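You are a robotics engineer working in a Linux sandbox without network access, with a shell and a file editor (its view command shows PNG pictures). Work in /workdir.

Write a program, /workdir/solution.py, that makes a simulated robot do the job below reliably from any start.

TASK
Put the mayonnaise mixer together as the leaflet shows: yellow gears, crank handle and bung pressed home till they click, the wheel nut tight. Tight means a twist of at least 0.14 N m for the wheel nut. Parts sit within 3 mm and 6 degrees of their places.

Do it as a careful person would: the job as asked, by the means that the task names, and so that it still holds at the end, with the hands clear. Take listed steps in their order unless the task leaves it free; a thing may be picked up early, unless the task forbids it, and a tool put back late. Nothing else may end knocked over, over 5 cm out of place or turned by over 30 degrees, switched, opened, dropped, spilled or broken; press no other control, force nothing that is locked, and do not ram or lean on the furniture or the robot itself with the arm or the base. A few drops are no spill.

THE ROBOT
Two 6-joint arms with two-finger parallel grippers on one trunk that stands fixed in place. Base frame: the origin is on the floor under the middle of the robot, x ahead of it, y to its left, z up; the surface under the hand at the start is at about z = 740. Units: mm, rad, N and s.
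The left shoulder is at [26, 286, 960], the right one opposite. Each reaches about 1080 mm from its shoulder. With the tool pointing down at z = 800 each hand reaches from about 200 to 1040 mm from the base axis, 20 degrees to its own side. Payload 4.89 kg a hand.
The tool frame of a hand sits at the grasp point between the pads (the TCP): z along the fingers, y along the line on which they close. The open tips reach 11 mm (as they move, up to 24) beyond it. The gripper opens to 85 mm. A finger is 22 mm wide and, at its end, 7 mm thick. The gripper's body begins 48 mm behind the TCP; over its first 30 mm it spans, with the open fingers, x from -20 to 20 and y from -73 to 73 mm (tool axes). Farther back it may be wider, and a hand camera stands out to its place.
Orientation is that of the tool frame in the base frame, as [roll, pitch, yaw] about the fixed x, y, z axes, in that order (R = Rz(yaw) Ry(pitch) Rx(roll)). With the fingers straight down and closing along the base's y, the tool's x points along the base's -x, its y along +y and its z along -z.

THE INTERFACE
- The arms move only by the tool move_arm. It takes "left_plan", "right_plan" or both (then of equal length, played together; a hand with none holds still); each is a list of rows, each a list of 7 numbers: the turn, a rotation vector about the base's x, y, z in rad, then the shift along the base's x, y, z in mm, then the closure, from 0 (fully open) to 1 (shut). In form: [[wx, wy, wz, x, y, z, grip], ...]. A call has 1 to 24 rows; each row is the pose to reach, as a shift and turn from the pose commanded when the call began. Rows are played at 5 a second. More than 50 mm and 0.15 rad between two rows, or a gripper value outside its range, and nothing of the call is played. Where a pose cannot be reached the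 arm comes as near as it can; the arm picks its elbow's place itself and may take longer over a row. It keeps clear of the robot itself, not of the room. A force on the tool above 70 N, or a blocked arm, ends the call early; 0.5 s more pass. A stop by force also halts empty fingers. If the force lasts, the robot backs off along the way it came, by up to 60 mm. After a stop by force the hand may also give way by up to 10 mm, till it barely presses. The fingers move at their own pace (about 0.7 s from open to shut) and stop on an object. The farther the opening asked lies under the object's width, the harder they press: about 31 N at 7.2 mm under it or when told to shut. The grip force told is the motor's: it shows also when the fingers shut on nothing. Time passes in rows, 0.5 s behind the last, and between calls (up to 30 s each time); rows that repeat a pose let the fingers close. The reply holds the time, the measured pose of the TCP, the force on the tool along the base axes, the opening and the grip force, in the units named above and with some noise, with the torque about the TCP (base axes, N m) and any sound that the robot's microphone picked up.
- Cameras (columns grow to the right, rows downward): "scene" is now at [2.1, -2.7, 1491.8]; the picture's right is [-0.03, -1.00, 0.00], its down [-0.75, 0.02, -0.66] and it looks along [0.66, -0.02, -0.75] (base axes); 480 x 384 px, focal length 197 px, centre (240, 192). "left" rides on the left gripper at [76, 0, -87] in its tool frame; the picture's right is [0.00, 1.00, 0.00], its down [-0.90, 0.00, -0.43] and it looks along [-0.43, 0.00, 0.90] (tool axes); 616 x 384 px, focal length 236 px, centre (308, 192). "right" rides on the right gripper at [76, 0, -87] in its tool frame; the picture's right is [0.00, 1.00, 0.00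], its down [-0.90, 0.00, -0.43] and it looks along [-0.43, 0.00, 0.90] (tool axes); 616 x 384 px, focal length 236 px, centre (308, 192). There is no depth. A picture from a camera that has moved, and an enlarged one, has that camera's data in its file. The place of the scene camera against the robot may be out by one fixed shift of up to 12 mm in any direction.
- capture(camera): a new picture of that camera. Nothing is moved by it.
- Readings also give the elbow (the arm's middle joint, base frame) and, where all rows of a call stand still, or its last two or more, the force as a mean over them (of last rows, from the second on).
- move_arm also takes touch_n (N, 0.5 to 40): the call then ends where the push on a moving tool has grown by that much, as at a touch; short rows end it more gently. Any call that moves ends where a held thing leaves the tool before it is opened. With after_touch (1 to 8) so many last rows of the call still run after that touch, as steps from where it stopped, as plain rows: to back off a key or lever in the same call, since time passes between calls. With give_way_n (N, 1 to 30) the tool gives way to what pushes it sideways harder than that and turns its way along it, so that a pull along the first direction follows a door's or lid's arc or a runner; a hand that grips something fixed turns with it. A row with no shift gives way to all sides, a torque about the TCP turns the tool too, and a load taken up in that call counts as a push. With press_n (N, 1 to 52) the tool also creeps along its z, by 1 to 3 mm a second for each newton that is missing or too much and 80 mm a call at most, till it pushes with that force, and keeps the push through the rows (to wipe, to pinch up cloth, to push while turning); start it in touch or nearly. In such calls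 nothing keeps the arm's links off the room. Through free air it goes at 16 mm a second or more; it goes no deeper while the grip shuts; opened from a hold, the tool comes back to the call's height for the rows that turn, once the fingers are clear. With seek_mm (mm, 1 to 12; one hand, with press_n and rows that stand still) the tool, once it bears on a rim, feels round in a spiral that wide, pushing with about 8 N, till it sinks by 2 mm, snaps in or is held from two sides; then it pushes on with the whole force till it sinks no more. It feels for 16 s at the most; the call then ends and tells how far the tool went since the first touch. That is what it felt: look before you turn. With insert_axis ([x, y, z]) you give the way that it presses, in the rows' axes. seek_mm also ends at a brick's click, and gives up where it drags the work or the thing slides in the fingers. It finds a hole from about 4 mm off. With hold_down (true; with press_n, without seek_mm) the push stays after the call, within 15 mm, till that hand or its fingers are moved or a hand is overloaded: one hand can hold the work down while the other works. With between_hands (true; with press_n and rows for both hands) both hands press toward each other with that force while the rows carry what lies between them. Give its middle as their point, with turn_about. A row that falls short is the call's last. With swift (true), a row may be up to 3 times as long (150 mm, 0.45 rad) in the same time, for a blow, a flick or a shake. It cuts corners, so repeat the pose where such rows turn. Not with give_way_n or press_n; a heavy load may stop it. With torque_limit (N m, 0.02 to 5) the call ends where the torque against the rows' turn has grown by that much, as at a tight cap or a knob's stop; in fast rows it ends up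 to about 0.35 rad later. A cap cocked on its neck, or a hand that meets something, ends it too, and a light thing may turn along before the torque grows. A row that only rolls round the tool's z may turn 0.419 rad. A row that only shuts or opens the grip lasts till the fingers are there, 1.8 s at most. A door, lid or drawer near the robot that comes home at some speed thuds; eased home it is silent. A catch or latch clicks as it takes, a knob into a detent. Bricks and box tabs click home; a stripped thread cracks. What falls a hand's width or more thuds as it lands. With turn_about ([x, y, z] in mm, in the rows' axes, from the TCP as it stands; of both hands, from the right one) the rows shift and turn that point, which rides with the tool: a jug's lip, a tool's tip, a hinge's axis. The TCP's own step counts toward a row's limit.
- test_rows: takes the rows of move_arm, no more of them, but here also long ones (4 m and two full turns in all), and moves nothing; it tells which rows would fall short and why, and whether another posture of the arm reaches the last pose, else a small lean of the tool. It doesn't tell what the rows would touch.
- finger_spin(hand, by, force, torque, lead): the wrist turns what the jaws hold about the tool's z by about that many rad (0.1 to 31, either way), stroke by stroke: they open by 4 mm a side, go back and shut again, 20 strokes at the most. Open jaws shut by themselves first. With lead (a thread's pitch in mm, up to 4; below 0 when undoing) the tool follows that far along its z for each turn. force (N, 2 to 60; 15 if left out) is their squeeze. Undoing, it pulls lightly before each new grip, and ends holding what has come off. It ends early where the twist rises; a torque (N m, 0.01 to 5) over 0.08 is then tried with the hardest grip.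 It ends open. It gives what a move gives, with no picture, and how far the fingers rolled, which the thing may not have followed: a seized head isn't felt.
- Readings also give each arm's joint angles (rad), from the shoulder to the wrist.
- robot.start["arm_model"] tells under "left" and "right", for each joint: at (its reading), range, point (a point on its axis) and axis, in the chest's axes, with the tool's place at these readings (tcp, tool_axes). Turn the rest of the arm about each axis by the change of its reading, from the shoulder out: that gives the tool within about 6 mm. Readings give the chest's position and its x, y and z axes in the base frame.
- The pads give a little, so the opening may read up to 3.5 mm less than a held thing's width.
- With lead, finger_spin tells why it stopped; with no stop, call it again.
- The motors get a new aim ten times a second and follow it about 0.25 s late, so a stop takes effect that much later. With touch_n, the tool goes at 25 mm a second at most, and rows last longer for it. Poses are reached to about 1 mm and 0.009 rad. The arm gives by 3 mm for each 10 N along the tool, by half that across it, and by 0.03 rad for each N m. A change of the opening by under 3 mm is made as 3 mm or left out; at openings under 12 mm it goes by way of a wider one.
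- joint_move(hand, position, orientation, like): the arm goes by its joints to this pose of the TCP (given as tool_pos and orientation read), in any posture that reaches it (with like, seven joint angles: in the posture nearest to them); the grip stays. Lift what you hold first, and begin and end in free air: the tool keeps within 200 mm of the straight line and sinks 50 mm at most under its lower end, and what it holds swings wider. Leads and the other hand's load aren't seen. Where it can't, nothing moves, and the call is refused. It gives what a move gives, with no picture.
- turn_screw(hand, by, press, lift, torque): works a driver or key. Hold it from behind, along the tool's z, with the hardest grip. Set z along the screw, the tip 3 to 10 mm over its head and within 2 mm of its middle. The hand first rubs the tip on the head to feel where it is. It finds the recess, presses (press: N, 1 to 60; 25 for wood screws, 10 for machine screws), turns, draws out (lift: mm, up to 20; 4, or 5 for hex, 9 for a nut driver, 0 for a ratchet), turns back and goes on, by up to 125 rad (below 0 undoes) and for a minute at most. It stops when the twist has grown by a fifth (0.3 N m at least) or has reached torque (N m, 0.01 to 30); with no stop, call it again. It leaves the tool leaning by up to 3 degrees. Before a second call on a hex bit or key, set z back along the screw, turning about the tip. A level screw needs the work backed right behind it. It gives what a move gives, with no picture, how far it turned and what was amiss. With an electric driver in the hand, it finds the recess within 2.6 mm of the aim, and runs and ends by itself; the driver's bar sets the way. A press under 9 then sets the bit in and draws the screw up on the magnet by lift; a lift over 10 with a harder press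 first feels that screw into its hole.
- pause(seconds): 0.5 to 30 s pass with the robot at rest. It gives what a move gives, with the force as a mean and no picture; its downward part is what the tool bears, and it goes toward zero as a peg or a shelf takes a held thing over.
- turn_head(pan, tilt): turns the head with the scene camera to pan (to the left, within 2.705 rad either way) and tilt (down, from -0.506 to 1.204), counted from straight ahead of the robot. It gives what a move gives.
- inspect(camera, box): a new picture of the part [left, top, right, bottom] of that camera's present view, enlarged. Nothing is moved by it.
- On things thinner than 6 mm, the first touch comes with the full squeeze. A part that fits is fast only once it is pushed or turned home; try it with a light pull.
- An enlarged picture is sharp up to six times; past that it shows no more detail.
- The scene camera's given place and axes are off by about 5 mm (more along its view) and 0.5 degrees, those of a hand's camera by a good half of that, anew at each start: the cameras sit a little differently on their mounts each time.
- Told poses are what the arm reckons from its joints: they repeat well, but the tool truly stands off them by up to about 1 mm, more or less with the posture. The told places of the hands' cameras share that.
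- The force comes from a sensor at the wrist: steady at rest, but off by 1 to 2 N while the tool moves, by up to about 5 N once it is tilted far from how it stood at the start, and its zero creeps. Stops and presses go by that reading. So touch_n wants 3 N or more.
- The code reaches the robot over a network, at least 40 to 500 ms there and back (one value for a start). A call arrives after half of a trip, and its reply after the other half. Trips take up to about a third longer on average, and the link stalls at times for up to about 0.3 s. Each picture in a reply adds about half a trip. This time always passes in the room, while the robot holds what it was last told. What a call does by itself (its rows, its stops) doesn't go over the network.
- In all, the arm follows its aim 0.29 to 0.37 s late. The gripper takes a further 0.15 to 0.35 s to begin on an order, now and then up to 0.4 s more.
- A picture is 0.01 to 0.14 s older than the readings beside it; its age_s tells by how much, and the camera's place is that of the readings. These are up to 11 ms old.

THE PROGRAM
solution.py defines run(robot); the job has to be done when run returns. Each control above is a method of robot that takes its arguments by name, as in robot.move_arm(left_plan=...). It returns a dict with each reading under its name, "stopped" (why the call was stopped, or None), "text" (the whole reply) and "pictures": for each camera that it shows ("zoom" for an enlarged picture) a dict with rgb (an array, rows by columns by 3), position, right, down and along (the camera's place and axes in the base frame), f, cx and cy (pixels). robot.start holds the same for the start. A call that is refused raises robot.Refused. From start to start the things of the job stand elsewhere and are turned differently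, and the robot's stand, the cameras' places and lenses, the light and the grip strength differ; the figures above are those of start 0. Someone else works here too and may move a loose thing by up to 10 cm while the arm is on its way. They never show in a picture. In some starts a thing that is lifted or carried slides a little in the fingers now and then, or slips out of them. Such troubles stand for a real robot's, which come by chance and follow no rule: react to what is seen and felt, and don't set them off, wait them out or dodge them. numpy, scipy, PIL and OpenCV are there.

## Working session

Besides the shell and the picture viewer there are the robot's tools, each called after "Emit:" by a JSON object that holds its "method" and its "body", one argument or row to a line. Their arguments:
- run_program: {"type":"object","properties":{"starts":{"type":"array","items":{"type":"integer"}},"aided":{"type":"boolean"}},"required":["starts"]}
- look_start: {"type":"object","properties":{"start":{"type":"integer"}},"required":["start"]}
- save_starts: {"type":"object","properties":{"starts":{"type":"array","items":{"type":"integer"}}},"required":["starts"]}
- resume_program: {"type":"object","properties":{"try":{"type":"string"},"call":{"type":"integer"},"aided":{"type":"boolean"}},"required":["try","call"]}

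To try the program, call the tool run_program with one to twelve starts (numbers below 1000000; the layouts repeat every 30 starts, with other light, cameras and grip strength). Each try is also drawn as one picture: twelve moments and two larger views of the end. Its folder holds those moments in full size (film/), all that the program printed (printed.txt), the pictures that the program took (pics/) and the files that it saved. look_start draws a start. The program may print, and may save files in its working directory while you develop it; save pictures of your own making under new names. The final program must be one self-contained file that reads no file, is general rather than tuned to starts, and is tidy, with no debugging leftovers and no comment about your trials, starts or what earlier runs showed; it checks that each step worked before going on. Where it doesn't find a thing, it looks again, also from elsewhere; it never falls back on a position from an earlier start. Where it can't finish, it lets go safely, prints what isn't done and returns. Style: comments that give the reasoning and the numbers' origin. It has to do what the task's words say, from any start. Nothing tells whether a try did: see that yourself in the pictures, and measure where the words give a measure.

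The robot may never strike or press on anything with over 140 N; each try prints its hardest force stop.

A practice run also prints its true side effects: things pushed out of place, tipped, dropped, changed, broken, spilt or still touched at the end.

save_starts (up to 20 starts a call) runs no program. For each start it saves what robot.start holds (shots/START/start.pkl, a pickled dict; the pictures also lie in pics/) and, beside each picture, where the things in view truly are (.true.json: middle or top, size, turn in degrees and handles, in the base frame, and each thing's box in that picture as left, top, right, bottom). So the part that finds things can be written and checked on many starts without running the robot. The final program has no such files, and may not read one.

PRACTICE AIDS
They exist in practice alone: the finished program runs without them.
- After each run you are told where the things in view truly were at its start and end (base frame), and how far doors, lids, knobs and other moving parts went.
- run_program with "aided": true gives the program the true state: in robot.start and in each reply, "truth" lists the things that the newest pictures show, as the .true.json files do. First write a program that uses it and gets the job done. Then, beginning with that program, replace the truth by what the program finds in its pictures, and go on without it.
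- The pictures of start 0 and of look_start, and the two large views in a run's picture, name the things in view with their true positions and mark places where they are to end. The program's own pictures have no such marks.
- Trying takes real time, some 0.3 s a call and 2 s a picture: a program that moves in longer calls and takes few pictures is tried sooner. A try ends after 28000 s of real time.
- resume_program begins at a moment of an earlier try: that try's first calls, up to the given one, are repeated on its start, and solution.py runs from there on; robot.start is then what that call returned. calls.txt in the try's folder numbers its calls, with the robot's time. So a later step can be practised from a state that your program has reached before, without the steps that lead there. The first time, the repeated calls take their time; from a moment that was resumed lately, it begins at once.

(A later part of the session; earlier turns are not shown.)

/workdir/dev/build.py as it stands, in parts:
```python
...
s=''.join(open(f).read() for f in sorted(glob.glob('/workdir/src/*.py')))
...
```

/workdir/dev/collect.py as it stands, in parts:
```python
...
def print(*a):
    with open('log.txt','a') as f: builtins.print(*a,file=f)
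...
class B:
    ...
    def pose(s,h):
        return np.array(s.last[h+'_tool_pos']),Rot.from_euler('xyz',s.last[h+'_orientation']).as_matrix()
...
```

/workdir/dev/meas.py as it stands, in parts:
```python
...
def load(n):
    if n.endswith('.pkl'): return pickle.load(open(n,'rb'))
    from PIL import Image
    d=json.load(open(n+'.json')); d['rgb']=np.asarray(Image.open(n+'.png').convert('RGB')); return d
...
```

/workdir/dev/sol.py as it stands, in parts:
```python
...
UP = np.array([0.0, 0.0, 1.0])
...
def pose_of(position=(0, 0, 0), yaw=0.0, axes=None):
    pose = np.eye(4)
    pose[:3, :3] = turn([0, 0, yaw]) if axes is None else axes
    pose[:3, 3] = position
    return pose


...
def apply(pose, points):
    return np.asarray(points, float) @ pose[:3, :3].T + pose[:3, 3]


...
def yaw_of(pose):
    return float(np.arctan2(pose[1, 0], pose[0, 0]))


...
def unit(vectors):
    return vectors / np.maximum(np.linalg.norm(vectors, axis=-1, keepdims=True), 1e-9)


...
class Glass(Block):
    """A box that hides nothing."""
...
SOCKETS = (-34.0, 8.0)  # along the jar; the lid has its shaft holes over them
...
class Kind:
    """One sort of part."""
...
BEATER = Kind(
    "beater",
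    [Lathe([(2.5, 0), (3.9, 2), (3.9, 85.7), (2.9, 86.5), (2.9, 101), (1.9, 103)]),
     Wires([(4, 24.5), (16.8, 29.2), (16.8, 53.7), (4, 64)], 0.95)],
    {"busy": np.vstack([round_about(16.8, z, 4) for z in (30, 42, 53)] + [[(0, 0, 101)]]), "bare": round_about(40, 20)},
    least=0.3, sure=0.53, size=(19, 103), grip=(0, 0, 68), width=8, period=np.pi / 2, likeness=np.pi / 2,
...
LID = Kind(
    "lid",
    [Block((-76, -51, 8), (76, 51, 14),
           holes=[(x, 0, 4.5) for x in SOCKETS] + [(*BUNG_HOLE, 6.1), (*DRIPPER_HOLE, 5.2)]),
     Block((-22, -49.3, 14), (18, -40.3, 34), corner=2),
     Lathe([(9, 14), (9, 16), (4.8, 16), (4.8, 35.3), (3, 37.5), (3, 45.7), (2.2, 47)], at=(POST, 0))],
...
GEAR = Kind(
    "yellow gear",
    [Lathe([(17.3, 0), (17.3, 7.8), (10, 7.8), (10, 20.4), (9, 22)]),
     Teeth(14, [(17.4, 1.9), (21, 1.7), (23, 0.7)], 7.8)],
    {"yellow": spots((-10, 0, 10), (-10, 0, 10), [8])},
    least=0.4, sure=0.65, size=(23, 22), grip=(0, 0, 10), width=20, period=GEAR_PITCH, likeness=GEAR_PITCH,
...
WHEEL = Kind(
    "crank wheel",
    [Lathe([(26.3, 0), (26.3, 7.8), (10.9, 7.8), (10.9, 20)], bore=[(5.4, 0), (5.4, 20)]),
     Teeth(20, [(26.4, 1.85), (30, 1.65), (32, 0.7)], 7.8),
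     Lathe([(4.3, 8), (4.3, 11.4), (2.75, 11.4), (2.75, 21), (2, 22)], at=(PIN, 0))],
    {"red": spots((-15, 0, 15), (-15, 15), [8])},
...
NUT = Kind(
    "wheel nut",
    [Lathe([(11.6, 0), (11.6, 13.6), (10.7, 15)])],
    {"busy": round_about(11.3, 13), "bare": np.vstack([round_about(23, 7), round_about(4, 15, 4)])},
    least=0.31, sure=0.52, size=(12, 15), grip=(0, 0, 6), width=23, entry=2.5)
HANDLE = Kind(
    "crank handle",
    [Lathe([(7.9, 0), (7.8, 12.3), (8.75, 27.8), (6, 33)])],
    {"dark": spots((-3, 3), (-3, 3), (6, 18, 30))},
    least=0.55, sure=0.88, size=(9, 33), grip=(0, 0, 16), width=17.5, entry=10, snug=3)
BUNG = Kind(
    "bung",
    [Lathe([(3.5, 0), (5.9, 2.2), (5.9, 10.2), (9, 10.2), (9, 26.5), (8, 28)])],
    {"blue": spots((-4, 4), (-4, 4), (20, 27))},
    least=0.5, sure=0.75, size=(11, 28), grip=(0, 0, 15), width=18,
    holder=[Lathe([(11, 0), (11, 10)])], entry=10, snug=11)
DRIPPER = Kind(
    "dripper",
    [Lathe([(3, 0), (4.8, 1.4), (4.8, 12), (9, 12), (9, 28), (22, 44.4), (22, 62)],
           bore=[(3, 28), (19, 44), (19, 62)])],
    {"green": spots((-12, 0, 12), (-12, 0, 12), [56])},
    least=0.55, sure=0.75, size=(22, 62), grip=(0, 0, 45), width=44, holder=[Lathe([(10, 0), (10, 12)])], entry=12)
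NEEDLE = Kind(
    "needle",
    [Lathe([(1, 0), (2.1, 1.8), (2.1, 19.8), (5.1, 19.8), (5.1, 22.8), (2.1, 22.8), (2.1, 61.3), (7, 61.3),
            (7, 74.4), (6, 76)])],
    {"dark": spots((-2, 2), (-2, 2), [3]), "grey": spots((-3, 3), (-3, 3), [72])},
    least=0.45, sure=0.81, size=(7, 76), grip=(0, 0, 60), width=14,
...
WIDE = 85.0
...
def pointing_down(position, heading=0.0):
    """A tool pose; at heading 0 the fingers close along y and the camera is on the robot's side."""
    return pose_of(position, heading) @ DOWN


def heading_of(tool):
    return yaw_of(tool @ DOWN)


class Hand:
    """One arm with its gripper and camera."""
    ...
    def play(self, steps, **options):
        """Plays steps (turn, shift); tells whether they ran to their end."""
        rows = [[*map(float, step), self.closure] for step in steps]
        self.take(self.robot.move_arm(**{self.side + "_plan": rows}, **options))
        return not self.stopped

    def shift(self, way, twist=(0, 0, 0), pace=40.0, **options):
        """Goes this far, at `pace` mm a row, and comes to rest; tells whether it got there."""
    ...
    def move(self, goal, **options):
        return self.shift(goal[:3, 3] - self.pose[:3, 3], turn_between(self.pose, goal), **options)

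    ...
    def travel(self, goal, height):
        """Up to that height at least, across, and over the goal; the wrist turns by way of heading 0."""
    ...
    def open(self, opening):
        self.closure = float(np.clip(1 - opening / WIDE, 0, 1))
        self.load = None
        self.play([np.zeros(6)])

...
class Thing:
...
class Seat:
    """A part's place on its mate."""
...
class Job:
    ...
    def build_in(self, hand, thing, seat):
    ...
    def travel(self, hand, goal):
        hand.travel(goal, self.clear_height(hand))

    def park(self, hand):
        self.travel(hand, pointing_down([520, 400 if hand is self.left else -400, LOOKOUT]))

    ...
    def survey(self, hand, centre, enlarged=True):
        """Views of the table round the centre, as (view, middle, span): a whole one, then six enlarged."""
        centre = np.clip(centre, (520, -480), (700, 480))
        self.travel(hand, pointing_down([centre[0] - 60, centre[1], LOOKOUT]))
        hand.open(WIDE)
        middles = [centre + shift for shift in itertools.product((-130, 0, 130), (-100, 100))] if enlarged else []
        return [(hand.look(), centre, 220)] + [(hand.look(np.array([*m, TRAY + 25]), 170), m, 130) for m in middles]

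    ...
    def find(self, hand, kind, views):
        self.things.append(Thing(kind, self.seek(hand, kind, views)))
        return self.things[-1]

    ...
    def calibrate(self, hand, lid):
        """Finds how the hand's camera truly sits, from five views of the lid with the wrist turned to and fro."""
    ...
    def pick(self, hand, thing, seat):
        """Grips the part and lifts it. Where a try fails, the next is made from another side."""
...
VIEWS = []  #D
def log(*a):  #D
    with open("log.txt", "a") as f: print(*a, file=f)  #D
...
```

```bash
cd /workdir && sed -n 301,571p src/f_job.py; cat src/g_debug.py; cat dev/inject.py | head -60
```

```text
            if abs(heading_of(grasp_of(kind, thing.pose, skew)) - heading_of(grasp)) > 0.5:
                continue
            if self.grip(hand, thing, skew):
                hand.rise(30)
                return
            failures.append((thing.pose, heading_of(grasp)))
        raise Trouble(f"the {kind.name} could not be gripped")

    def grip(self, hand, thing, skew):
        """Comes down round the part and shuts the fingers; tells whether they hold it."""
        kind, others = thing.kind, self.bodies(but=[thing])
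        grasp = grasp_of(kind, thing.pose, skew)
        hand.move(shifted(grasp, (hand.pose[2, 3] - grasp[2, 3]) * UP))
        if not hand.steer(np.zeros(3), grasp[:3, 3], (12, 0)):
            log("  BUMPED", hand.pose[2, 3] - grasp[2, 3])  #D
            return False
        # Someone may have moved it while the hand came down.
        pose, score = standing(hand.look_at_grip(kind), kind, thing.pose, 2.5, others)
        log("  pre", round(score, 2), (pose - thing.pose)[:2, 3], round(np.degrees(yaw_of(pose)), 1), "heading", round(heading_of(hand.pose), 2), "off", (inverse(hand.pose) @ grasp_of(kind, pose, skew))[:3, 3])  #D
        if score < kind.least or apart(pose, thing.pose) > 2.5 or abs(yaw_of(inverse(thing.pose) @ pose)) > 0.25:
            return False
        thing.pose = thing.home = pose
        miss = grasp_of(kind, pose, skew)[:3, 3] - hand.pose[:3, 3]
        if np.linalg.norm(miss) > 1:
            hand.shift(miss, touch_n=6)
        hand.open(0)
        if abs(hand.opening - kind.width) > 4:
            log("  WIDTH", hand.opening)  #D
            hand.open(kind.width + 18)
            return False
        # The jaws centre it, but it still stands on its foot: so its height is known.
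        move, score = locate([hand.look_at_grip(kind)], [thing.body], hand.pads,
                             (1.5, 2.5, 0.2, 0.02, 0.02, 0.1 * bool(kind.period)), [*others, (kind.holder, pose)])
        thing.pose = move @ pose
        thing.held, hand.load = inverse(hand.pose) @ thing.pose, thing
        log("  gripped", round(score, 2), hand.opening, thing.held[:3, 3], hand.reply[hand.side + "_grip_force"])  #D
        return True

    def check_grip(self, hand, view):
        """Measures anew how the part sits in the fingers; tells whether it sits as it did.

        The pads let it slide down and along them, tilt between them and, where it is round, roll.
        For a small part a fit that is that free is less exact, so it only counts where it agrees clearly better.
        """
        thing = hand.load
        roll, others = 0.03 if thing.kind.large else min(thing.kind.likeness / 2, 0.25), self.bodies(but=[thing])
        slide = max(14, thing.kind.size[1] / 4.5)
        firm, firm_score = locate([view], [thing.body], hand.pads, (1, 1, 0.2, 0.02, 0.01, min(roll, 0.03)), others)
        free, free_score = locate([view], [thing.body], hand.pads, (6, 1, slide, 0.02, 0.22, roll), others)
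        slid = free_score > firm_score + (-0.02 if thing.kind.large else 0.08)
        log("  grip", round(firm_score, 2), round(free_score, 2), *[np.concatenate([(inverse(hand.pose) @ m @ thing.pose - thing.held)[:3, 3], np.degrees(hand.pose[:3, :3].T @ turn_between(np.eye(4), m))]) for m in (firm, free)], "SLID" * (free_score > firm_score + 0.08))  #D
        if max(firm_score, free_score) < SEEN:
            return False
        before, thing.pose = thing.pose, (free if slid else firm) @ thing.pose
        thing.held = inverse(hand.pose) @ thing.pose
        return not slid or (np.linalg.norm((thing.pose - before)[:3, 3]) < 1.5
                            and np.linalg.norm(turn_between(before, thing.pose)) < 0.01)

    # -------------------------------------------------------------- setting in

    def seat_pose(self, kind, seat):
        """Where the part belongs: square to the jar as in the leaflet, but with its teeth in its neighbour's gaps."""
        square = yaw_of((self.lid or self.jar).pose)
        place, yaw = apply(seat.mate.pose, seat.offset), square
        if seat.meshes:
            # As many pitches as the neighbour is turned on from facing this part with a gap, this one turns back.
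            yaw -= wrap((yaw_of(seat.meshes.pose) - square) / GEAR_PITCH - 0.5, 1.0) * kind.likeness
            place[:2] += 0.4 * unit(place[:2] - seat.meshes.pose[:2, 3])  # the play goes to the teeth's favour
        if kind is LID:  # the shafts may lean in their sockets; meet them halfway
            place[:2] += 0.5 * (np.mean([beater.pose[:2, 3] for beater in self.beaters], axis=0)
                                - apply(self.jar.pose, [np.mean(SOCKETS), 0, 0])[:2])
        return pose_of(place, yaw)

    @property
    def beaters(self):
        return [thing for thing in self.things if thing.kind is BEATER]

    def goal_for(self, thing, seat, heading=None):
        """The part's pose in its seat, turned so that the gripper has most room there, or nearest to the heading."""
        place, kind = self.seat_pose(thing.kind, seat), thing.kind
        places = [place @ again for again in turns_of(kind)]
        tools = [place @ inverse(thing.held) for place in places]
        if heading is None:
            return places[self.awkwardness(thing, tools, kind.width + 10).argmin()]
        return places[np.argmin([abs(heading_of(tool) - heading) for tool in tools])]

    def sight_seat(self, hand, seat):
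        """Looks at the seat past the held part, from straight over it: there the arm errs as it will further down."""
        thing = hand.load
        for _ in range(3):
            place = self.goal_for(thing, seat)
            tool = shifted(place @ inverse(thing.held), (thing.kind.entry + 55) * UP)
            if thing.kind is LID:  # it would hide the jar
                tool = shifted(tool, 110 * self.jar.pose[:3, 1])
            self.travel(hand, tool)
            view = hand.look(place[:3, 3] + 15 * UP, 120 if self.lid else 150)
            move, score = self.fit_mixer(view, 7)
            if score > SEEN:
                self.carry_along(self.jar, move)
                for other in self.beaters if thing.kind is LID else filter(None, (seat.mate, seat.meshes)):
                    self.refine(view, other)
                return
            self.find_mixer(hand)
        raise Trouble("the mixer can't be made out")

    def refine(self, view, thing):
        """Finds where a built-in part has settled within its play, and how it has turned."""
        spin, others = 0.01 if thing.kind.large else thing.kind.likeness / 2, self.bodies(but=[thing])
        move, score = locate([view], [thing.body], thing.pose, (1, 1, 0, 0, 0, spin), others)
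        log("  refine", thing.kind.name, round(score, 2), (move @ thing.pose - thing.pose)[:2, 3], round(np.degrees(yaw_of(move)), 1))  #D
        if score > SEEN:
            thing.pose = move @ thing.pose
            if thing.kind is WHEEL:
                thing.pose = truest_turn(view, WHEEL, thing.pose, others)
                log("  wheel turn", round(np.degrees(yaw_of(thing.pose)), 1), EVIDENCE[0][0], EVIDENCE[0][1:].max())  #D

    def line_up(self, hand, seat):
        """Brings the part upright over its seat and looks that neither it nor the mixer has shifted; gives its goal."""
        thing, kind = hand.load, hand.load.kind
        for _ in range(4):
            place = self.goal_for(thing, seat, heading_of(hand.pose))
            hand.move(shifted(place @ inverse(thing.held), max(thing.height_over(place), kind.entry + 15) * UP))
            hand.steer(thing.held[:3, 3], place[:3, 3], [kind.entry + 12])
            view = hand.look_at_grip(kind)
            steady = self.check_grip(hand, view)
            move, score = self.fit_mixer(view, 3)
            if score > SEEN and apart(move @ place, place) > 1.5:
                self.sight_seat(hand, seat)
            elif steady:
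                break
        return self.goal_for(thing, seat, heading_of(hand.pose))

    def set_in(self, hand, thing, seat):
        """Sets the held part into its seat; where it meets a rim, it is lifted and tried a little aside."""
        kind = thing.kind
        for attempt, (*aside, twist) in enumerate(RETRIES):
            if attempt % 4 < 2:
                self.sight_seat(hand, seat)
            place = self.line_up(hand, seat)
            if seat.meshes and twist:
                hand.shift(np.zeros(3), twist * UP)
            aim = place[:3, 3] + hand.pose[:3, :2] @ aside
            hand.clicked = False
            if hand.steer(thing.held[:3, 3], aim, kind.entry + np.array([7, 4, 2])):
                log("  aim", aside, "miss", hand.pose[:3, :2].T @ (apply(hand.pose, thing.held[:3, 3]) - aim), "tilt", round(np.degrees(tilt_of(hand.pose @ thing.held)), 2), "heading", round(heading_of(hand.pose), 2))  #D
                hand.feel_down(thing.height_over(place) + 4)
            log("  touch", kind.name, round(thing.height_over(place), 1), hand.reply[hand.side + "_wrist_force"])  #D
            if self.push_home(hand, place):
                hand.load, thing.pose = None, place
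                return
            log("  MISS")  #D
            hand.rise(max(5.0, kind.entry + 15 - thing.height_over(place)))
        raise Trouble(f"the {kind.name} would not go into its place")

    @staticmethod
    def push_home(hand, place):
        """Pushes a part that has entered its mate down to its seat; tells whether it is there.

        The click fits take 12 to 20 N; the others only rub. Heights are good to 1 mm, after a slide to
        3 mm. Only the lid, the nut and the click fits can catch that near their seats.
        """
        thing = hand.load
        kind, height = thing.kind, thing.height_over(place)
        if height < -2.5:  # it has gone down beside its mate
            return False
        if height < max(kind.entry - 3, kind.snug):  # else it stands on a rim
            for more in (0, 3, 6, 9):
                if hand.clicked if kind.snug else height < 1.2:
                    break
                hand.press((24 if height < kind.snug else 10) + more)
                before, height = height, thing.height_over(place)
                log("  press", more, round(height, 1), hand.clicked, hand.reply[hand.side + "_wrist_force"])  #D
                if height < -3.5 or height > max(3.0, before - 1):  # it slides in the fingers, or is stuck
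                    break
        return hand.clicked or height < (1.6 if kind.snug or kind in (LID, NUT) else 4.5)

    # -------------------------------------------------------------- making fast

    def finish(self, hand, thing):
        """Makes fast the part that was set in, and lets it go; tells whether it then sits in its place."""
        kind = thing.kind
        if kind is NUT and not self.tighten(hand, thing):
            return False
        hand.open(kind.width + 10)
        hand.rise(70)
        if kind.snug and not hand.clicked:
            self.press_on_top(hand, thing)
        if not self.in_place(hand, thing):
            return False
        if kind.snug and not hand.clicked:
            raise Trouble(f"the {kind.name} did not click")
        return True

    def tighten(self, hand, nut):
        """Runs the nut down its thread; tells whether it came tight at the thread's end."""
        start, rolled = hand.pose[:3, 3], 0.0
        while rolled < 2 * np.pi * (THREAD + 3):
            rolled += hand.spin(13, TIGHT)
            if hand.stopped:
                break
            # The open fingers follow it down, to keep their whole bite.
            hand.shift(start - min(THREAD, rolled / (2 * np.pi)) * UP - hand.pose[:3, 3], touch_n=6)
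        if hand.stopped and "twist" in hand.stopped and rolled > 2 * np.pi * (THREAD - 2):
            nut.pose = shifted(nut.pose, -THREAD * UP)
            return True
        log("  NOTTIGHT", rolled)  #D
        if hand.stopped:  # it jams, so it went on askew: off with it, to be set on anew
            hand.spin(-min(rolled + 1, 30), 2 * TIGHT)
            hand.feel_down(6)
        hand.open(NUT.width + 10)
        return False

    @staticmethod
    def press_on_top(hand, thing):
        """Clicks a part home with the shut fingertips, where the grip was too weak for it."""
        log("  NOCLICK")  #D
        top = apply(thing.pose, [0, 0, thing.kind.size[1]])
        hand.open(0)
        hand.steer([0, 0, fingertip(0)], top, thing.kind.entry + np.array([12, 4]))
        hand.feel_down(thing.kind.entry + 8)
        for force in (28, 38):
            if not hand.clicked and hand.pose[2, 3] - fingertip(0) > top[2] - 3.5:  # else it isn't there
                hand.press(force)
                log("  top press", force, hand.pose[2, 3] - fingertip(0) - top[2], hand.clicked)  #D
        hand.rise(60)
        hand.open(thing.kind.width + 10)

    def in_place(self, hand, thing):
        """Looks whether the part sits where it belongs, from up to three sides.

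        If it doesn't but is seen near there, it is given the place where it stands instead.
        """
        kind, heading = thing.kind, heading_of(hand.pose)
        spin, sights = 0.05 if kind.large else kind.likeness / 2, []
        for aside in (0, 1, -1):
            if aside:
                self.travel(hand, pointing_down(thing.middle + 100 * UP, np.clip(heading, -1, 1) + aside))
            view = hand.look(thing.middle, 130)
            move, score = self.fit_mixer(view, 6)
            if score > SEEN:
                self.carry_along(self.jar, move)
                thing.pose = move @ thing.pose
            move, score = locate([view], [thing.body], thing.pose, (1.2, 1.2, 8, 0.08, 0.08, spin),
                                 self.bodies(but=[thing]))
            pose = move @ thing.pose
            log("  result", kind.name, round(score, 2), (pose - thing.pose)[:3, 3], "tilt", round(np.degrees(tilt_of(pose)), 1), "yaw", round(np.degrees(yaw_of(move)), 1), "t", hand.reply["time_s"])  #D
            # One view tells the height to 2.5 mm; the touch has told it better, so this looks for gross faults.
            if score > SEEN and np.linalg.norm((pose - thing.pose)[:3, 3]) < 4.5 and tilt_of(pose) < 0.1:
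                self.refine(view, thing)
                return True
            sights.append((score, pose))
        log("  NOTINPLACE")  #D
        score, pose = max(sights, key=lambda sight: sight[0])
        if score > kind.least:
            thing.pose = pose_of(pose[:3, 3], yaw_of(pose))
        return False


def run(robot):
    job = Job(robot)
    JOB[:] = [job]  #D
    try:
        job.assemble()
    except (Trouble, Slipped, robot.Refused) as trouble:
        print(f"Stopped: {trouble}. Not done: {', '.join(job.steps) or 'taking the hands away'}.")
        try:
            job.withdraw()
        except (Trouble, Slipped, robot.Refused) as trouble:
            print(f"The hands could not be taken away: {trouble}.")
    finally:  #D
        save_views()  #D
import pickle  #D
np.set_printoptions(precision=2, suppress=True, linewidth=200, legacy="1.25")  #D
VIEWS = []  #D
def log(*a):  #D
    with open("log.txt", "a") as f: print(*a, file=f)  #D
def keep_view(view, picture, hand):  #D
    VIEWS.append(dict(pic={k: v for k, v in picture.items() if k != "rgb"}, tool=hand.pose, opening=hand.opening, mount=hand.mount, load=hand.load and (hand.load.kind.name, hand.load.held), things=[(t.kind.name, t.pose, t.seated) for t in JOB[0].things]))  #D
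    log("    #%d" % (len(VIEWS) - 1))  #D
def save_views():  #D
    pickle.dump(VIEWS, open("views.pkl", "wb"))  #D
EVIDENCE = []  #D
JOB = []  #D


# ---------------------------------------------------------------- fault injection (practice only)
YAWS = {0:97,1:30,2:-26,3:121,4:1,5:-117,6:56,7:155,8:-42,9:72,10:-118,11:-157,12:-172,13:35,14:24}
PLAN = {1: "torque", 7: "torque"}
FAULT = {"name": None, "done": set()}
def once(key):
    if key in FAULT["done"]: return False
    FAULT["done"].add(key); log("  INJECT", key); return True
def fault(name): return FAULT["name"] == name
def wrapm(cls, name):
    def deco(f):
        orig = getattr(cls, name)
        setattr(cls, name, lambda *a, **k: f(orig, *a, **k))
    return deco

@wrapm(Job, "find_jar")
def _(orig, job, hand):
    orig(job, hand)
    yaw = np.degrees(yaw_of(job.jar.pose))
    layout = min(YAWS, key=lambda k: abs(wrap(YAWS[k] - yaw, 360)))
    if layout in (5, 10): layout = 10 if job.jar.pose[0, 3] < 660 else 5
    FAULT["name"] = PLAN.get(layout); log("LAYOUT", layout, FAULT["name"]); print("layout", layout, FAULT["name"])

@wrapm(Hand, "press")
def _(orig, hand, force):
    if fault("noclick") and hand.load and hand.load.kind.snug and force > 20:
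        thing = hand.load
        if ("weak", id(thing)) not in FAULT["done"] or FAULT.get("weak") == id(thing):
            FAULT["done"].add(("weak", id(thing))); FAULT["weak"] = id(thing); log("  INJECT weak press"); force = 9
    orig(hand, force)

@wrapm(Job, "line_up")
def _(orig, job, hand, seat):
    if FAULT.get("weak"): FAULT["weak"] = None
    place = orig(job, hand, seat)
    if fault("aim") and once(("aim", id(hand.load))):
        place = shifted(place, hand.pose[:3, 0] * 2.6)
    if fault("aimy") and once(("aim", id(hand.load))):
        place = shifted(place, hand.pose[:3, 1] * 3.5)
    return place

@wrapm(Job, "sight_seat")
def _(orig, job, hand, seat):
    if fault("mixer") and job.steps[0] in ("second beater", "lid", "crank wheel", "dripper") and once(("mixer", job.steps[0])):
        frame = (job.lid or job.jar).pose
        job.carry_along(job.jar, moves_in(frame, [55 if job.lid else -50, -45, 0, 0, 0, 0.25]))
    if fault("withdraw") and hand.load.kind is WHEEL:
        orig(job, hand, seat)
        raise Trouble("injected")
    if fault("drop") and hand.load.kind in (GEAR, NUT) and once(("drop", hand.load.kind.name)):
        thing = hand.load; hand.rise(50); hand.closure = 0.3; hand.play([np.zeros(6)] * 3); hand.closure = 1.0; hand.play([np.zeros(6)] * 5)
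    if fault("slip") and hand.load.kind in (BEATER, LID, WHEEL, HANDLE, BUNG, DRIPPER) and once(("slip", hand.load.kind.name)):
        hand.shift(-22 * UP); hand.closure = 0.3; hand.play([np.zeros(6)] * 3); hand.rise(70); hand.closure = 1.0; hand.play([np.zeros(6)] * 5)
    orig(job, hand, seat)

@wrapm(Hand, "spin")
def _(orig, hand, angle, torque):
    rolled = orig(hand, angle, torque)
    if fault("nutjam") and once("nutjam"):
```

```bash
cd /workdir && ls runs | tail -30; sed -n '/CRANK WHEEL/,$p' runs/017_start100/log.txt | grep -v '^    #' | cut -c1-220 | head -50; cat dev/build.py dev/rv.py; sed -n 60,120p dev/inject.py
```

```text
015_start61
015_start62
015_start63
015_start64
015_start65
015_start66
016_start61
016_start67
016_start68
016_start69
016_start70
016_start71
016_start72
016_start73
016_start74
016_start90
016_start92
016_start93
017_start100
017_start101
017_start102
017_start103
017_start104
017_start91
017_start94
017_start95
017_start96
017_start97
017_start98
017_start99
CRANK WHEEL
  confirm crank wheel 0.7 [-0.49 -0.45 -0.  ] -89.7 [0.53 0.64]
  pre 0.64 [0.07 0.2 ] -89.8 heading 1.23 off [-0.59 -0.1  -0.4 ]
  gripped 0.65 21.5 [-0.76  0.04 33.1 ] 43.5
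    ! right stopped in row 5 (right hand): the held thing left the tool; the commanded pose is now the measured one ['heard: thud'] [ 605.1 -184.1  941.2] 0.0 t 351.9
  SLIPPED [ 605.25 -183.41  908.1 ]
  confirm crank wheel 0.08 [ 0.04  9.74 -0.  ] 40.1 [-0.22 -0.14]
  finds crank wheel [(0.67, array([ 653., -174.])), (0.33, array([ 638., -171.])), (0.3, array([ 669., -179.]))]
  confirm crank wheel 0.17 [-0.49  0.72 -0.  ] 5.3 [0.07 0.11]
  finds crank wheel [(0.67, array([ 651., -175.]))]
  confirm crank wheel 0.14 [0.12 1.45 0.  ] 4.8 [0.05 0.09]
  finds crank wheel [(0.38, array([ 641., -177.])), (0.28, array([ 652., -162.]))]
  finds crank wheel [(0.4, array([ 646., -181.])), (0.35, array([ 650., -166.])), (0.27, array([ 672., -173.]))]
  finds crank wheel [(0.51, array([ 653., -177.])), (0.35, array([ 653., -160.])), (0.18, array([ 676., -176.]))]
  finds crank wheel [(0.6, array([ 651., -179.])), (0.3, array([ 643., -195.]))]
  finds crank wheel [(0.39, array([ 642., -176.])), (0.38, array([ 655., -164.]))]
  confirm crank wheel 0.17 [ 1.14  5.73 -0.  ] 5.1 [0.08 0.12]
  finds crank wheel [(0.33, array([ 643., -175.])), (0.31, array([ 662., -191.]))]
  finds crank wheel [(0.5, array([ 650., -171.])), (0.3, array([ 638., -161.])), (0.28, array([ 643., -187.]))]
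  finds crank wheel [(0.37, array([ 647., -174.])), (0.36, array([ 662., -180.]))]
  finds crank wheel [(0.38, array([ 650., -164.])), (0.2, array([ 650., -200.]))]
  finds crank wheel [(0.32, array([ 652., -159.]))]
import glob,sys
s=''.join(open(f).read() for f in sorted(glob.glob('/workdir/src/*.py')))
open('/workdir/dev/sol.py','w').write(s)
if sys.argv[0].endswith('build.py'):
    if 'final' in sys.argv: s=''.join(l for l in s.splitlines(True) if not l.rstrip().endswith('#D'))
    if 'inject' in sys.argv: s+=open('/workdir/dev/inject.py').read()
    compile(s,'solution.py','exec'); open('/workdir/solution.py','w').write(s)
"""views of a dev run"""
import pickle,glob,re,numpy as np
from PIL import Image
from vt import *
class Run:
    def __init__(s,d):
        s.d=d; s.meta=pickle.load(open(d+'/views.pkl','rb'))
        s.files=[f for f in sorted(glob.glob(d+'/pics/*.png')) if not f.split('/')[-1].startswith('000_')]
        s.lines=open(d+'/log.txt').read().split('\n')
    def view(s,i):
        m=s.meta[i]; return View(dict(m['pic'],rgb=np.array(Image.open(s.files[i]).convert('RGB'))),m['mount'],m['tool'],m['opening'])
    def index(s):
        """(step, view index, first log line after it)"""
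        out=[];step='';last=None
        for l in s.lines:
            if l.startswith('    #'): last=int(l.strip()[1:])
            elif l and l[0].isupper(): step=l
            elif l.strip() and last is not None and not l.strip().startswith('!'): out.append((step,last,l.strip())); last=None
        return out
    if fault("nutjam") and once("nutjam"):
        hand.stopped = "the twist at the wrist rose (injected)"
    return rolled

@wrapm(Job, "in_place")
def _(orig, job, hand, thing):
    ok = orig(job, hand, thing)
    if fault("notinplace") and thing.kind in (BEATER, LID, WHEEL, DRIPPER, NEEDLE) and once(("nip", thing.kind.name)):
        return False
    return ok

@wrapm(Job, "tighten")
def _(orig, job, hand, nut):
    ok = orig(job, hand, nut)
    if fault("torque") and ok:
        hand.open(0)
        hand.play([np.zeros(6)] * 4)
        log("  T0", hand.reply["right_wrist_torque"], heading_of(hand.pose), hand.opening)
        base = hand.reply["right_wrist_torque"][2]; axis = hand.pose[:3, 2].copy()
        for k in range(25):
            step = np.concatenate([axis * 0.006, np.zeros(3)])
            hand.play([step] * 4)
            log("  T", k, hand.reply["right_wrist_torque"], round(heading_of(hand.pose), 4))
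            if abs(hand.reply["right_wrist_torque"][2] - base) > 0.26: break
    return ok
```

```bash
cd /workdir && ls shots/0 shots/0/pics | head -20; python - <<'E'
import json,glob
f=sorted(glob.glob('shots/0/pics/*right*.true.json'))[0]
d=json.load(open(f))
print(type(d))
for t in (d if isinstance(d,list) else d.get('things',d))[:20]: print(t)
E
cat dev/vt.py dev/mont.py
```

```text
shots/0:
pics
start.pkl

shots/0/pics:
000_left.json
000_left.png
000_left.true.json
000_right.json
000_right.png
000_right.true.json
000_scene.json
000_scene.png
000_scene.true.json
<class 'dict'>
{'name': 'mixer jar', 'centre': [685.0, -4.0, 786.0], 'size': [160.0, 110.0, 93.0], 'yaw': 97.0, 'tilt': 0, 'foot_top_z': [740.0, 833.0], 'box': [440, 105, 586, 188]}
{'name': 'mixer beater', 'centre': [554.0, 364.0, 795.0], 'size': [38.0, 38.0, 103.0], 'yaw': -85.0, 'tilt': 0, 'foot_top_z': [744.0, 847.0]}
{'name': 'mixer beater', 'centre': [563.0, 264.0, 795.0], 'size': [38.0, 38.0, 103.0], 'yaw': -85.0, 'tilt': 0, 'foot_top_z': [744.0, 847.0]}
{'name': 'mixer lid', 'centre': [719.0, 318.0, 768.0], 'size': [152.0, 102.0, 48.0], 'yaw': -85.0, 'tilt': 0, 'foot_top_z': [744.0, 791.0], 'box': [599, 151, 616, 188]}
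{'name': 'crank wheel', 'centre': [636.0, -280.0, 755.0], 'size': [64.0, 64.0, 22.0], 'yaw': -82.0, 'tilt': 0, 'foot_top_z': [744.0, 766.0], 'box': [324, 95, 361, 133]}
{'name': 'oil dripper', 'centre': [743.0, -255.0, 775.0], 'size': [44.0, 44.0, 62.0], 'yaw': -82.0, 'tilt': 0, 'foot_top_z': [744.0, 806.0], 'box': [344, 168, 370, 194]}
{'name': 'dripper needle', 'centre': [753.0, -324.0, 784.0], 'size': [14.0, 14.0, 76.0], 'yaw': -82.0, 'tilt': 0, 'foot_top_z': [746.0, 822.0], 'box': [314, 177, 322, 195]}
{'name': 'small gear', 'centre': [532.0, -295.0, 755.0], 'size': [46.0, 46.0, 22.0], 'yaw': -82.0, 'tilt': 0, 'foot_top_z': [744.0, 766.0], 'box': [322, 29, 352, 63]}
{'name': 'small gear', 'centre': [546.0, -394.0, 755.0], 'size': [46.0, 46.0, 22.0], 'yaw': -82.0, 'tilt': 0, 'foot_top_z': [744.0, 766.0], 'box': [261, 40, 290, 73]}
{'name': 'wheel nut', 'centre': [647.0, -360.0, 751.0], 'size': [23.0, 23.0, 15.0], 'yaw': -82.0, 'tilt': 0, 'foot_top_z': [744.0, 759.0], 'box': [291, 114, 305, 129]}
{'name': 'crank handle', 'centre': [655.0, -419.0, 760.0], 'size': [18.0, 18.0, 33.0], 'yaw': -82.0, 'tilt': 0, 'foot_top_z': [744.0, 777.0], 'box': [258, 121, 270, 134]}
{'name': 'lid bung', 'centre': [763.0, -394.0, 758.0], 'size': [18.0, 18.0, 28.0], 'yaw': -82.0, 'tilt': 0, 'foot_top_z': [744.0, 772.0], 'box': [277, 178, 287, 190]}
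{'name': 'whisk tray', 'centre': [659.0, 313.0, 751.0], 'size': [240.0, 330.0, 22.0], 'yaw': -85.0, 'tilt': 0, 'foot_top_z': [740.0, 762.0], 'box': [564, 83, 616, 211]}
{'name': 'gear tray', 'centre': [649.0, -339.0, 753.0], 'size': [240.0, 330.0, 26.0], 'yaw': -82.0, 'tilt': 0, 'foot_top_z': [740.0, 766.0], 'box': [218, 0, 379, 210]}
{'name': 'mixer leaflet', 'centre': [937.0, -47.0, 873.0], 'size': [420.0, 193.0, 265.0], 'yaw': -90.0, 'tilt': 0, 'foot_top_z': [740.0, 1005.0], 'box': [342, 212, 616, 384]}
import sys,os; sys.path.insert(0,'/workdir/dev')
exec(open('/workdir/dev/build.py').read())
from sol import *
import sol, data, pickle, glob, time
from mont import mont
np.set_printoptions(precision=2,suppress=True,linewidth=160)
K={'mixer jar':JAR,'mixer beater':BEATER,'mixer lid':LID,'small gear':GEAR,'crank wheel':WHEEL,'wheel nut':NUT,'crank handle':HANDLE,'lid bung':BUNG,'oil dripper':DRIPPER,'dripper needle':NEEDLE}
def tool(m): return pose_of(m['pose'][0],axes=m['pose'][1])
def view(m,mount=np.eye(4)): return View(data.pic(m),mount,tool(m),m['width'])
def tpose(t): return pose_of([*t['centre'][:2],t['foot_top_z'][0]],np.radians(t['yaw']))
def truths(m,name): return [t for t in m['truth'] if t['name']==name]
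def nearest(m,name): return min(truths(m,name),key=lambda t:np.linalg.norm(np.array(t['centre'][:2])-m['pose'][0][:2]))
def overlay(v,bodies,others=(),z=2,crop=None):
    a=v.rgb*min(3,235/np.percentile(v.rgb,99))
    im=cv2.resize(a.clip(0,255).astype('uint8'),None,fx=z,fy=z,interpolation=cv2.INTER_CUBIC)
    P,T=v.edges_of(bodies,others); allp=(v.project(P)+.5)*z-.5
    for p in allp: cv2.circle(im,(int(p[0]*16),int(p[1]*16)),14,(255,0,255),-1,cv2.LINE_AA,4)
    if crop and len(allp):
        c=(np.min(allp,0)+np.max(allp,0))/2; x=int(np.clip(c[0]-crop[0]/2,0,im.shape[1]-crop[0])); y=int(np.clip(c[1]-crop[1]/2,0,im.shape[0]-crop[1]))
        im=im[y:y+crop[1],x:x+crop[0]]
    return np.ascontiguousarray(im)
import sys,numpy as np
from PIL import Image,ImageDraw
def mont(files,out,cols=3,rot=True,scale=1,gain=True):
    ims=[]
    for f in files:
        im=Image.open(f).convert('RGB') if isinstance(f,str) else Image.fromarray(f)
        if rot: im=im.rotate(180)
        if gain:
            a=np.asarray(im).astype(float); a=a*min(2.5,240/max(1,np.percentile(a,99.5))); im=Image.fromarray(a.clip(0,255).astype('uint8'))
        if scale!=1: im=im.resize((int(im.width*scale),int(im.height*scale)),Image.LANCZOS)
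        if isinstance(f,str): ImageDraw.Draw(im).text((2,2),f.split('/')[-1],fill=(255,0,255))
        ims.append(im)
    w=max(i.width for i in ims);h=max(i.height for i in ims)
    M=Image.new('RGB',(w*min(cols,len(ims)),h*((len(ims)+cols-1)//cols)))
    for k,i in enumerate(ims): M.paste(i,(k%cols*w,k//cols*h))
    M.save(out)
if __name__=='__main__':
    mont(sys.argv[3:],sys.argv[1],int(sys.argv[2]))
```

```bash
cd /workdir && cp dev/inject.py dev/inject_faults.py && cat > dev/inject.py <<'E'


# ---------------------------------------------------------------- drop collection (practice only)
DROPS = []
def truth_of(hand):
    return hand.robot.capture(camera=hand.side)["truth"]
NAMES = {"beater": "mixer beater", "yellow gear": "small gear", "crank wheel": "crank wheel", "wheel nut": "wheel nut", "crank handle": "crank handle", "bung": "lid bung", "dripper": "oil dripper", "needle": "dripper needle"}
def drop(job, hand, thing, seat, rng, centre):
    try:
        job.pick(hand, thing, seat)
    except (Slipped, Trouble) as e:
        log("pick failed", e); job.things.remove(thing); return
    home = thing.home[:3, 3]
    way = unit(np.array([*(centre - home[:2]), 0.0]))
    try:
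        hand.shift(110 * UP)
        a = rng.uniform(0, 2 * np.pi)
        hand.shift(35 * way + 10 * UP, rng.uniform(0.3, 0.9) * np.array([np.cos(a), np.sin(a), 0]))
    except Slipped: pass
    at = thing.pose[:3, 3].copy()
    hand.open(WIDE); hand.play([np.zeros(6)] * 8)
    hand.move(pointing_down(hand.pose[:3, 3] + 60 * UP, heading_of(hand.pose)))
    first = len(VIEWS)
    job.survey(hand, at[:2])
    truth = [t for t in VIEWS[first]["truth"] if t["name"] == NAMES[thing.kind.name]]
    truth = [t for t in truth if all(np.hypot(*(np.array(t["centre"][:2]) - o.pose[:2, 3])) > 12 for o in job.things if o is not thing and o.kind is thing.kind)]
    log("DROP", thing.kind.name, at, truth)
    job.things.remove(thing)
    if not truth: return
    t = truth[0]; mid = np.array(t["centre"], float)
    for heading in (-0.8, 0.8):
        tool = pointing_down([mid[0], mid[1], 870], heading)
        job.travel(hand, tool); hand.move(tool)
        hand.look(mid, 60 + 1.4 * max(thing.kind.size))
    DROPS.append(dict(kind=thing.kind.name, first=first, at=at, truth=t))
    pickle.dump(DROPS, open("drops.pkl", "wb"))
    job.things.append(Thing(Kind("junk", [], {}, 0, 0, (thing.kind.size[1] / 2, 0)), pose_of(mid)))
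    job.things[-1].kind.solids = [Glass((-2, -2, 0), (2, 2, 4))]

_look = Hand.look
def look(hand, point=None, size=0.0):
    robot = hand.robot
    class Spy:
        def capture(s, **k): s.r = robot.capture(**k); return s.r
        def inspect(s, **k): s.r = robot.inspect(**k); return s.r
    hand.robot = spy = Spy()
    try: view = _look(hand, point, size)
    finally: hand.robot = robot
    VIEWS[-1]["truth"] = spy.r.get("truth")
    return view
Hand.look = look

def assemble(self):
    left, right = self.left, self.right
    rng = np.random.default_rng(int(abs(left.pose[0, 3] * 1000)))
    self.park(right)
    lid = self.find(left, LID, self.survey(left, (670, 340), enlarged=False))
    self.calibrate(left, lid)
    views = self.survey(left, lid.pose[:2, 3] - (90, 0))
    beaters = [self.find(left, BEATER, views) for _ in SOCKETS]
    self.find_jar(left)
    self.build_in(left, lid, Seat(self.jar, (0, 0, 86)))
    centre = lid.home[:2, 3] - (60, 0)
    self.lid = lid
    for beater in beaters:
        drop(self, left, beater, Seat(self.jar, (0, 0, 16)), rng, centre)
    self.park(left)
    self.calibrate(right, lid)
    views = self.survey(right, (660, -290))
    parts = [self.find(right, kind, views) for kind in (GEAR, GEAR, WHEEL, DRIPPER, BUNG, NEEDLE, HANDLE, NUT)]
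    centre = np.mean([p.pose[:2, 3] for p in parts], axis=0)
    for k in rng.permutation(8):
        drop(self, right, parts[k], Seat(lid, (0, 0, 16)), rng, centre)
    self.park(right)
Job.assemble = assemble
_seat_pose = Job.seat_pose
def seat_pose(self, kind, seat):
    return pose_of(apply(seat.mate.pose, seat.offset), yaw_of((self.lid or self.jar).pose))
Job.seat_pose = seat_pose
_refine = Job.refine
Job.refine = lambda self, view, thing: None if thing.kind is BEATER else _refine(self, view, thing)
_find_jar = Job.find_jar
def find_jar(self, hand):
    _find_jar(self, hand)
    self.park(hand)
    try: self.calibrate(self.right, self.jar)
    except Trouble as e: log(e)
    self.park(self.right)
Job.find_jar = find_jar
E
python dev/build.py inject
```

```text
(no output)
```

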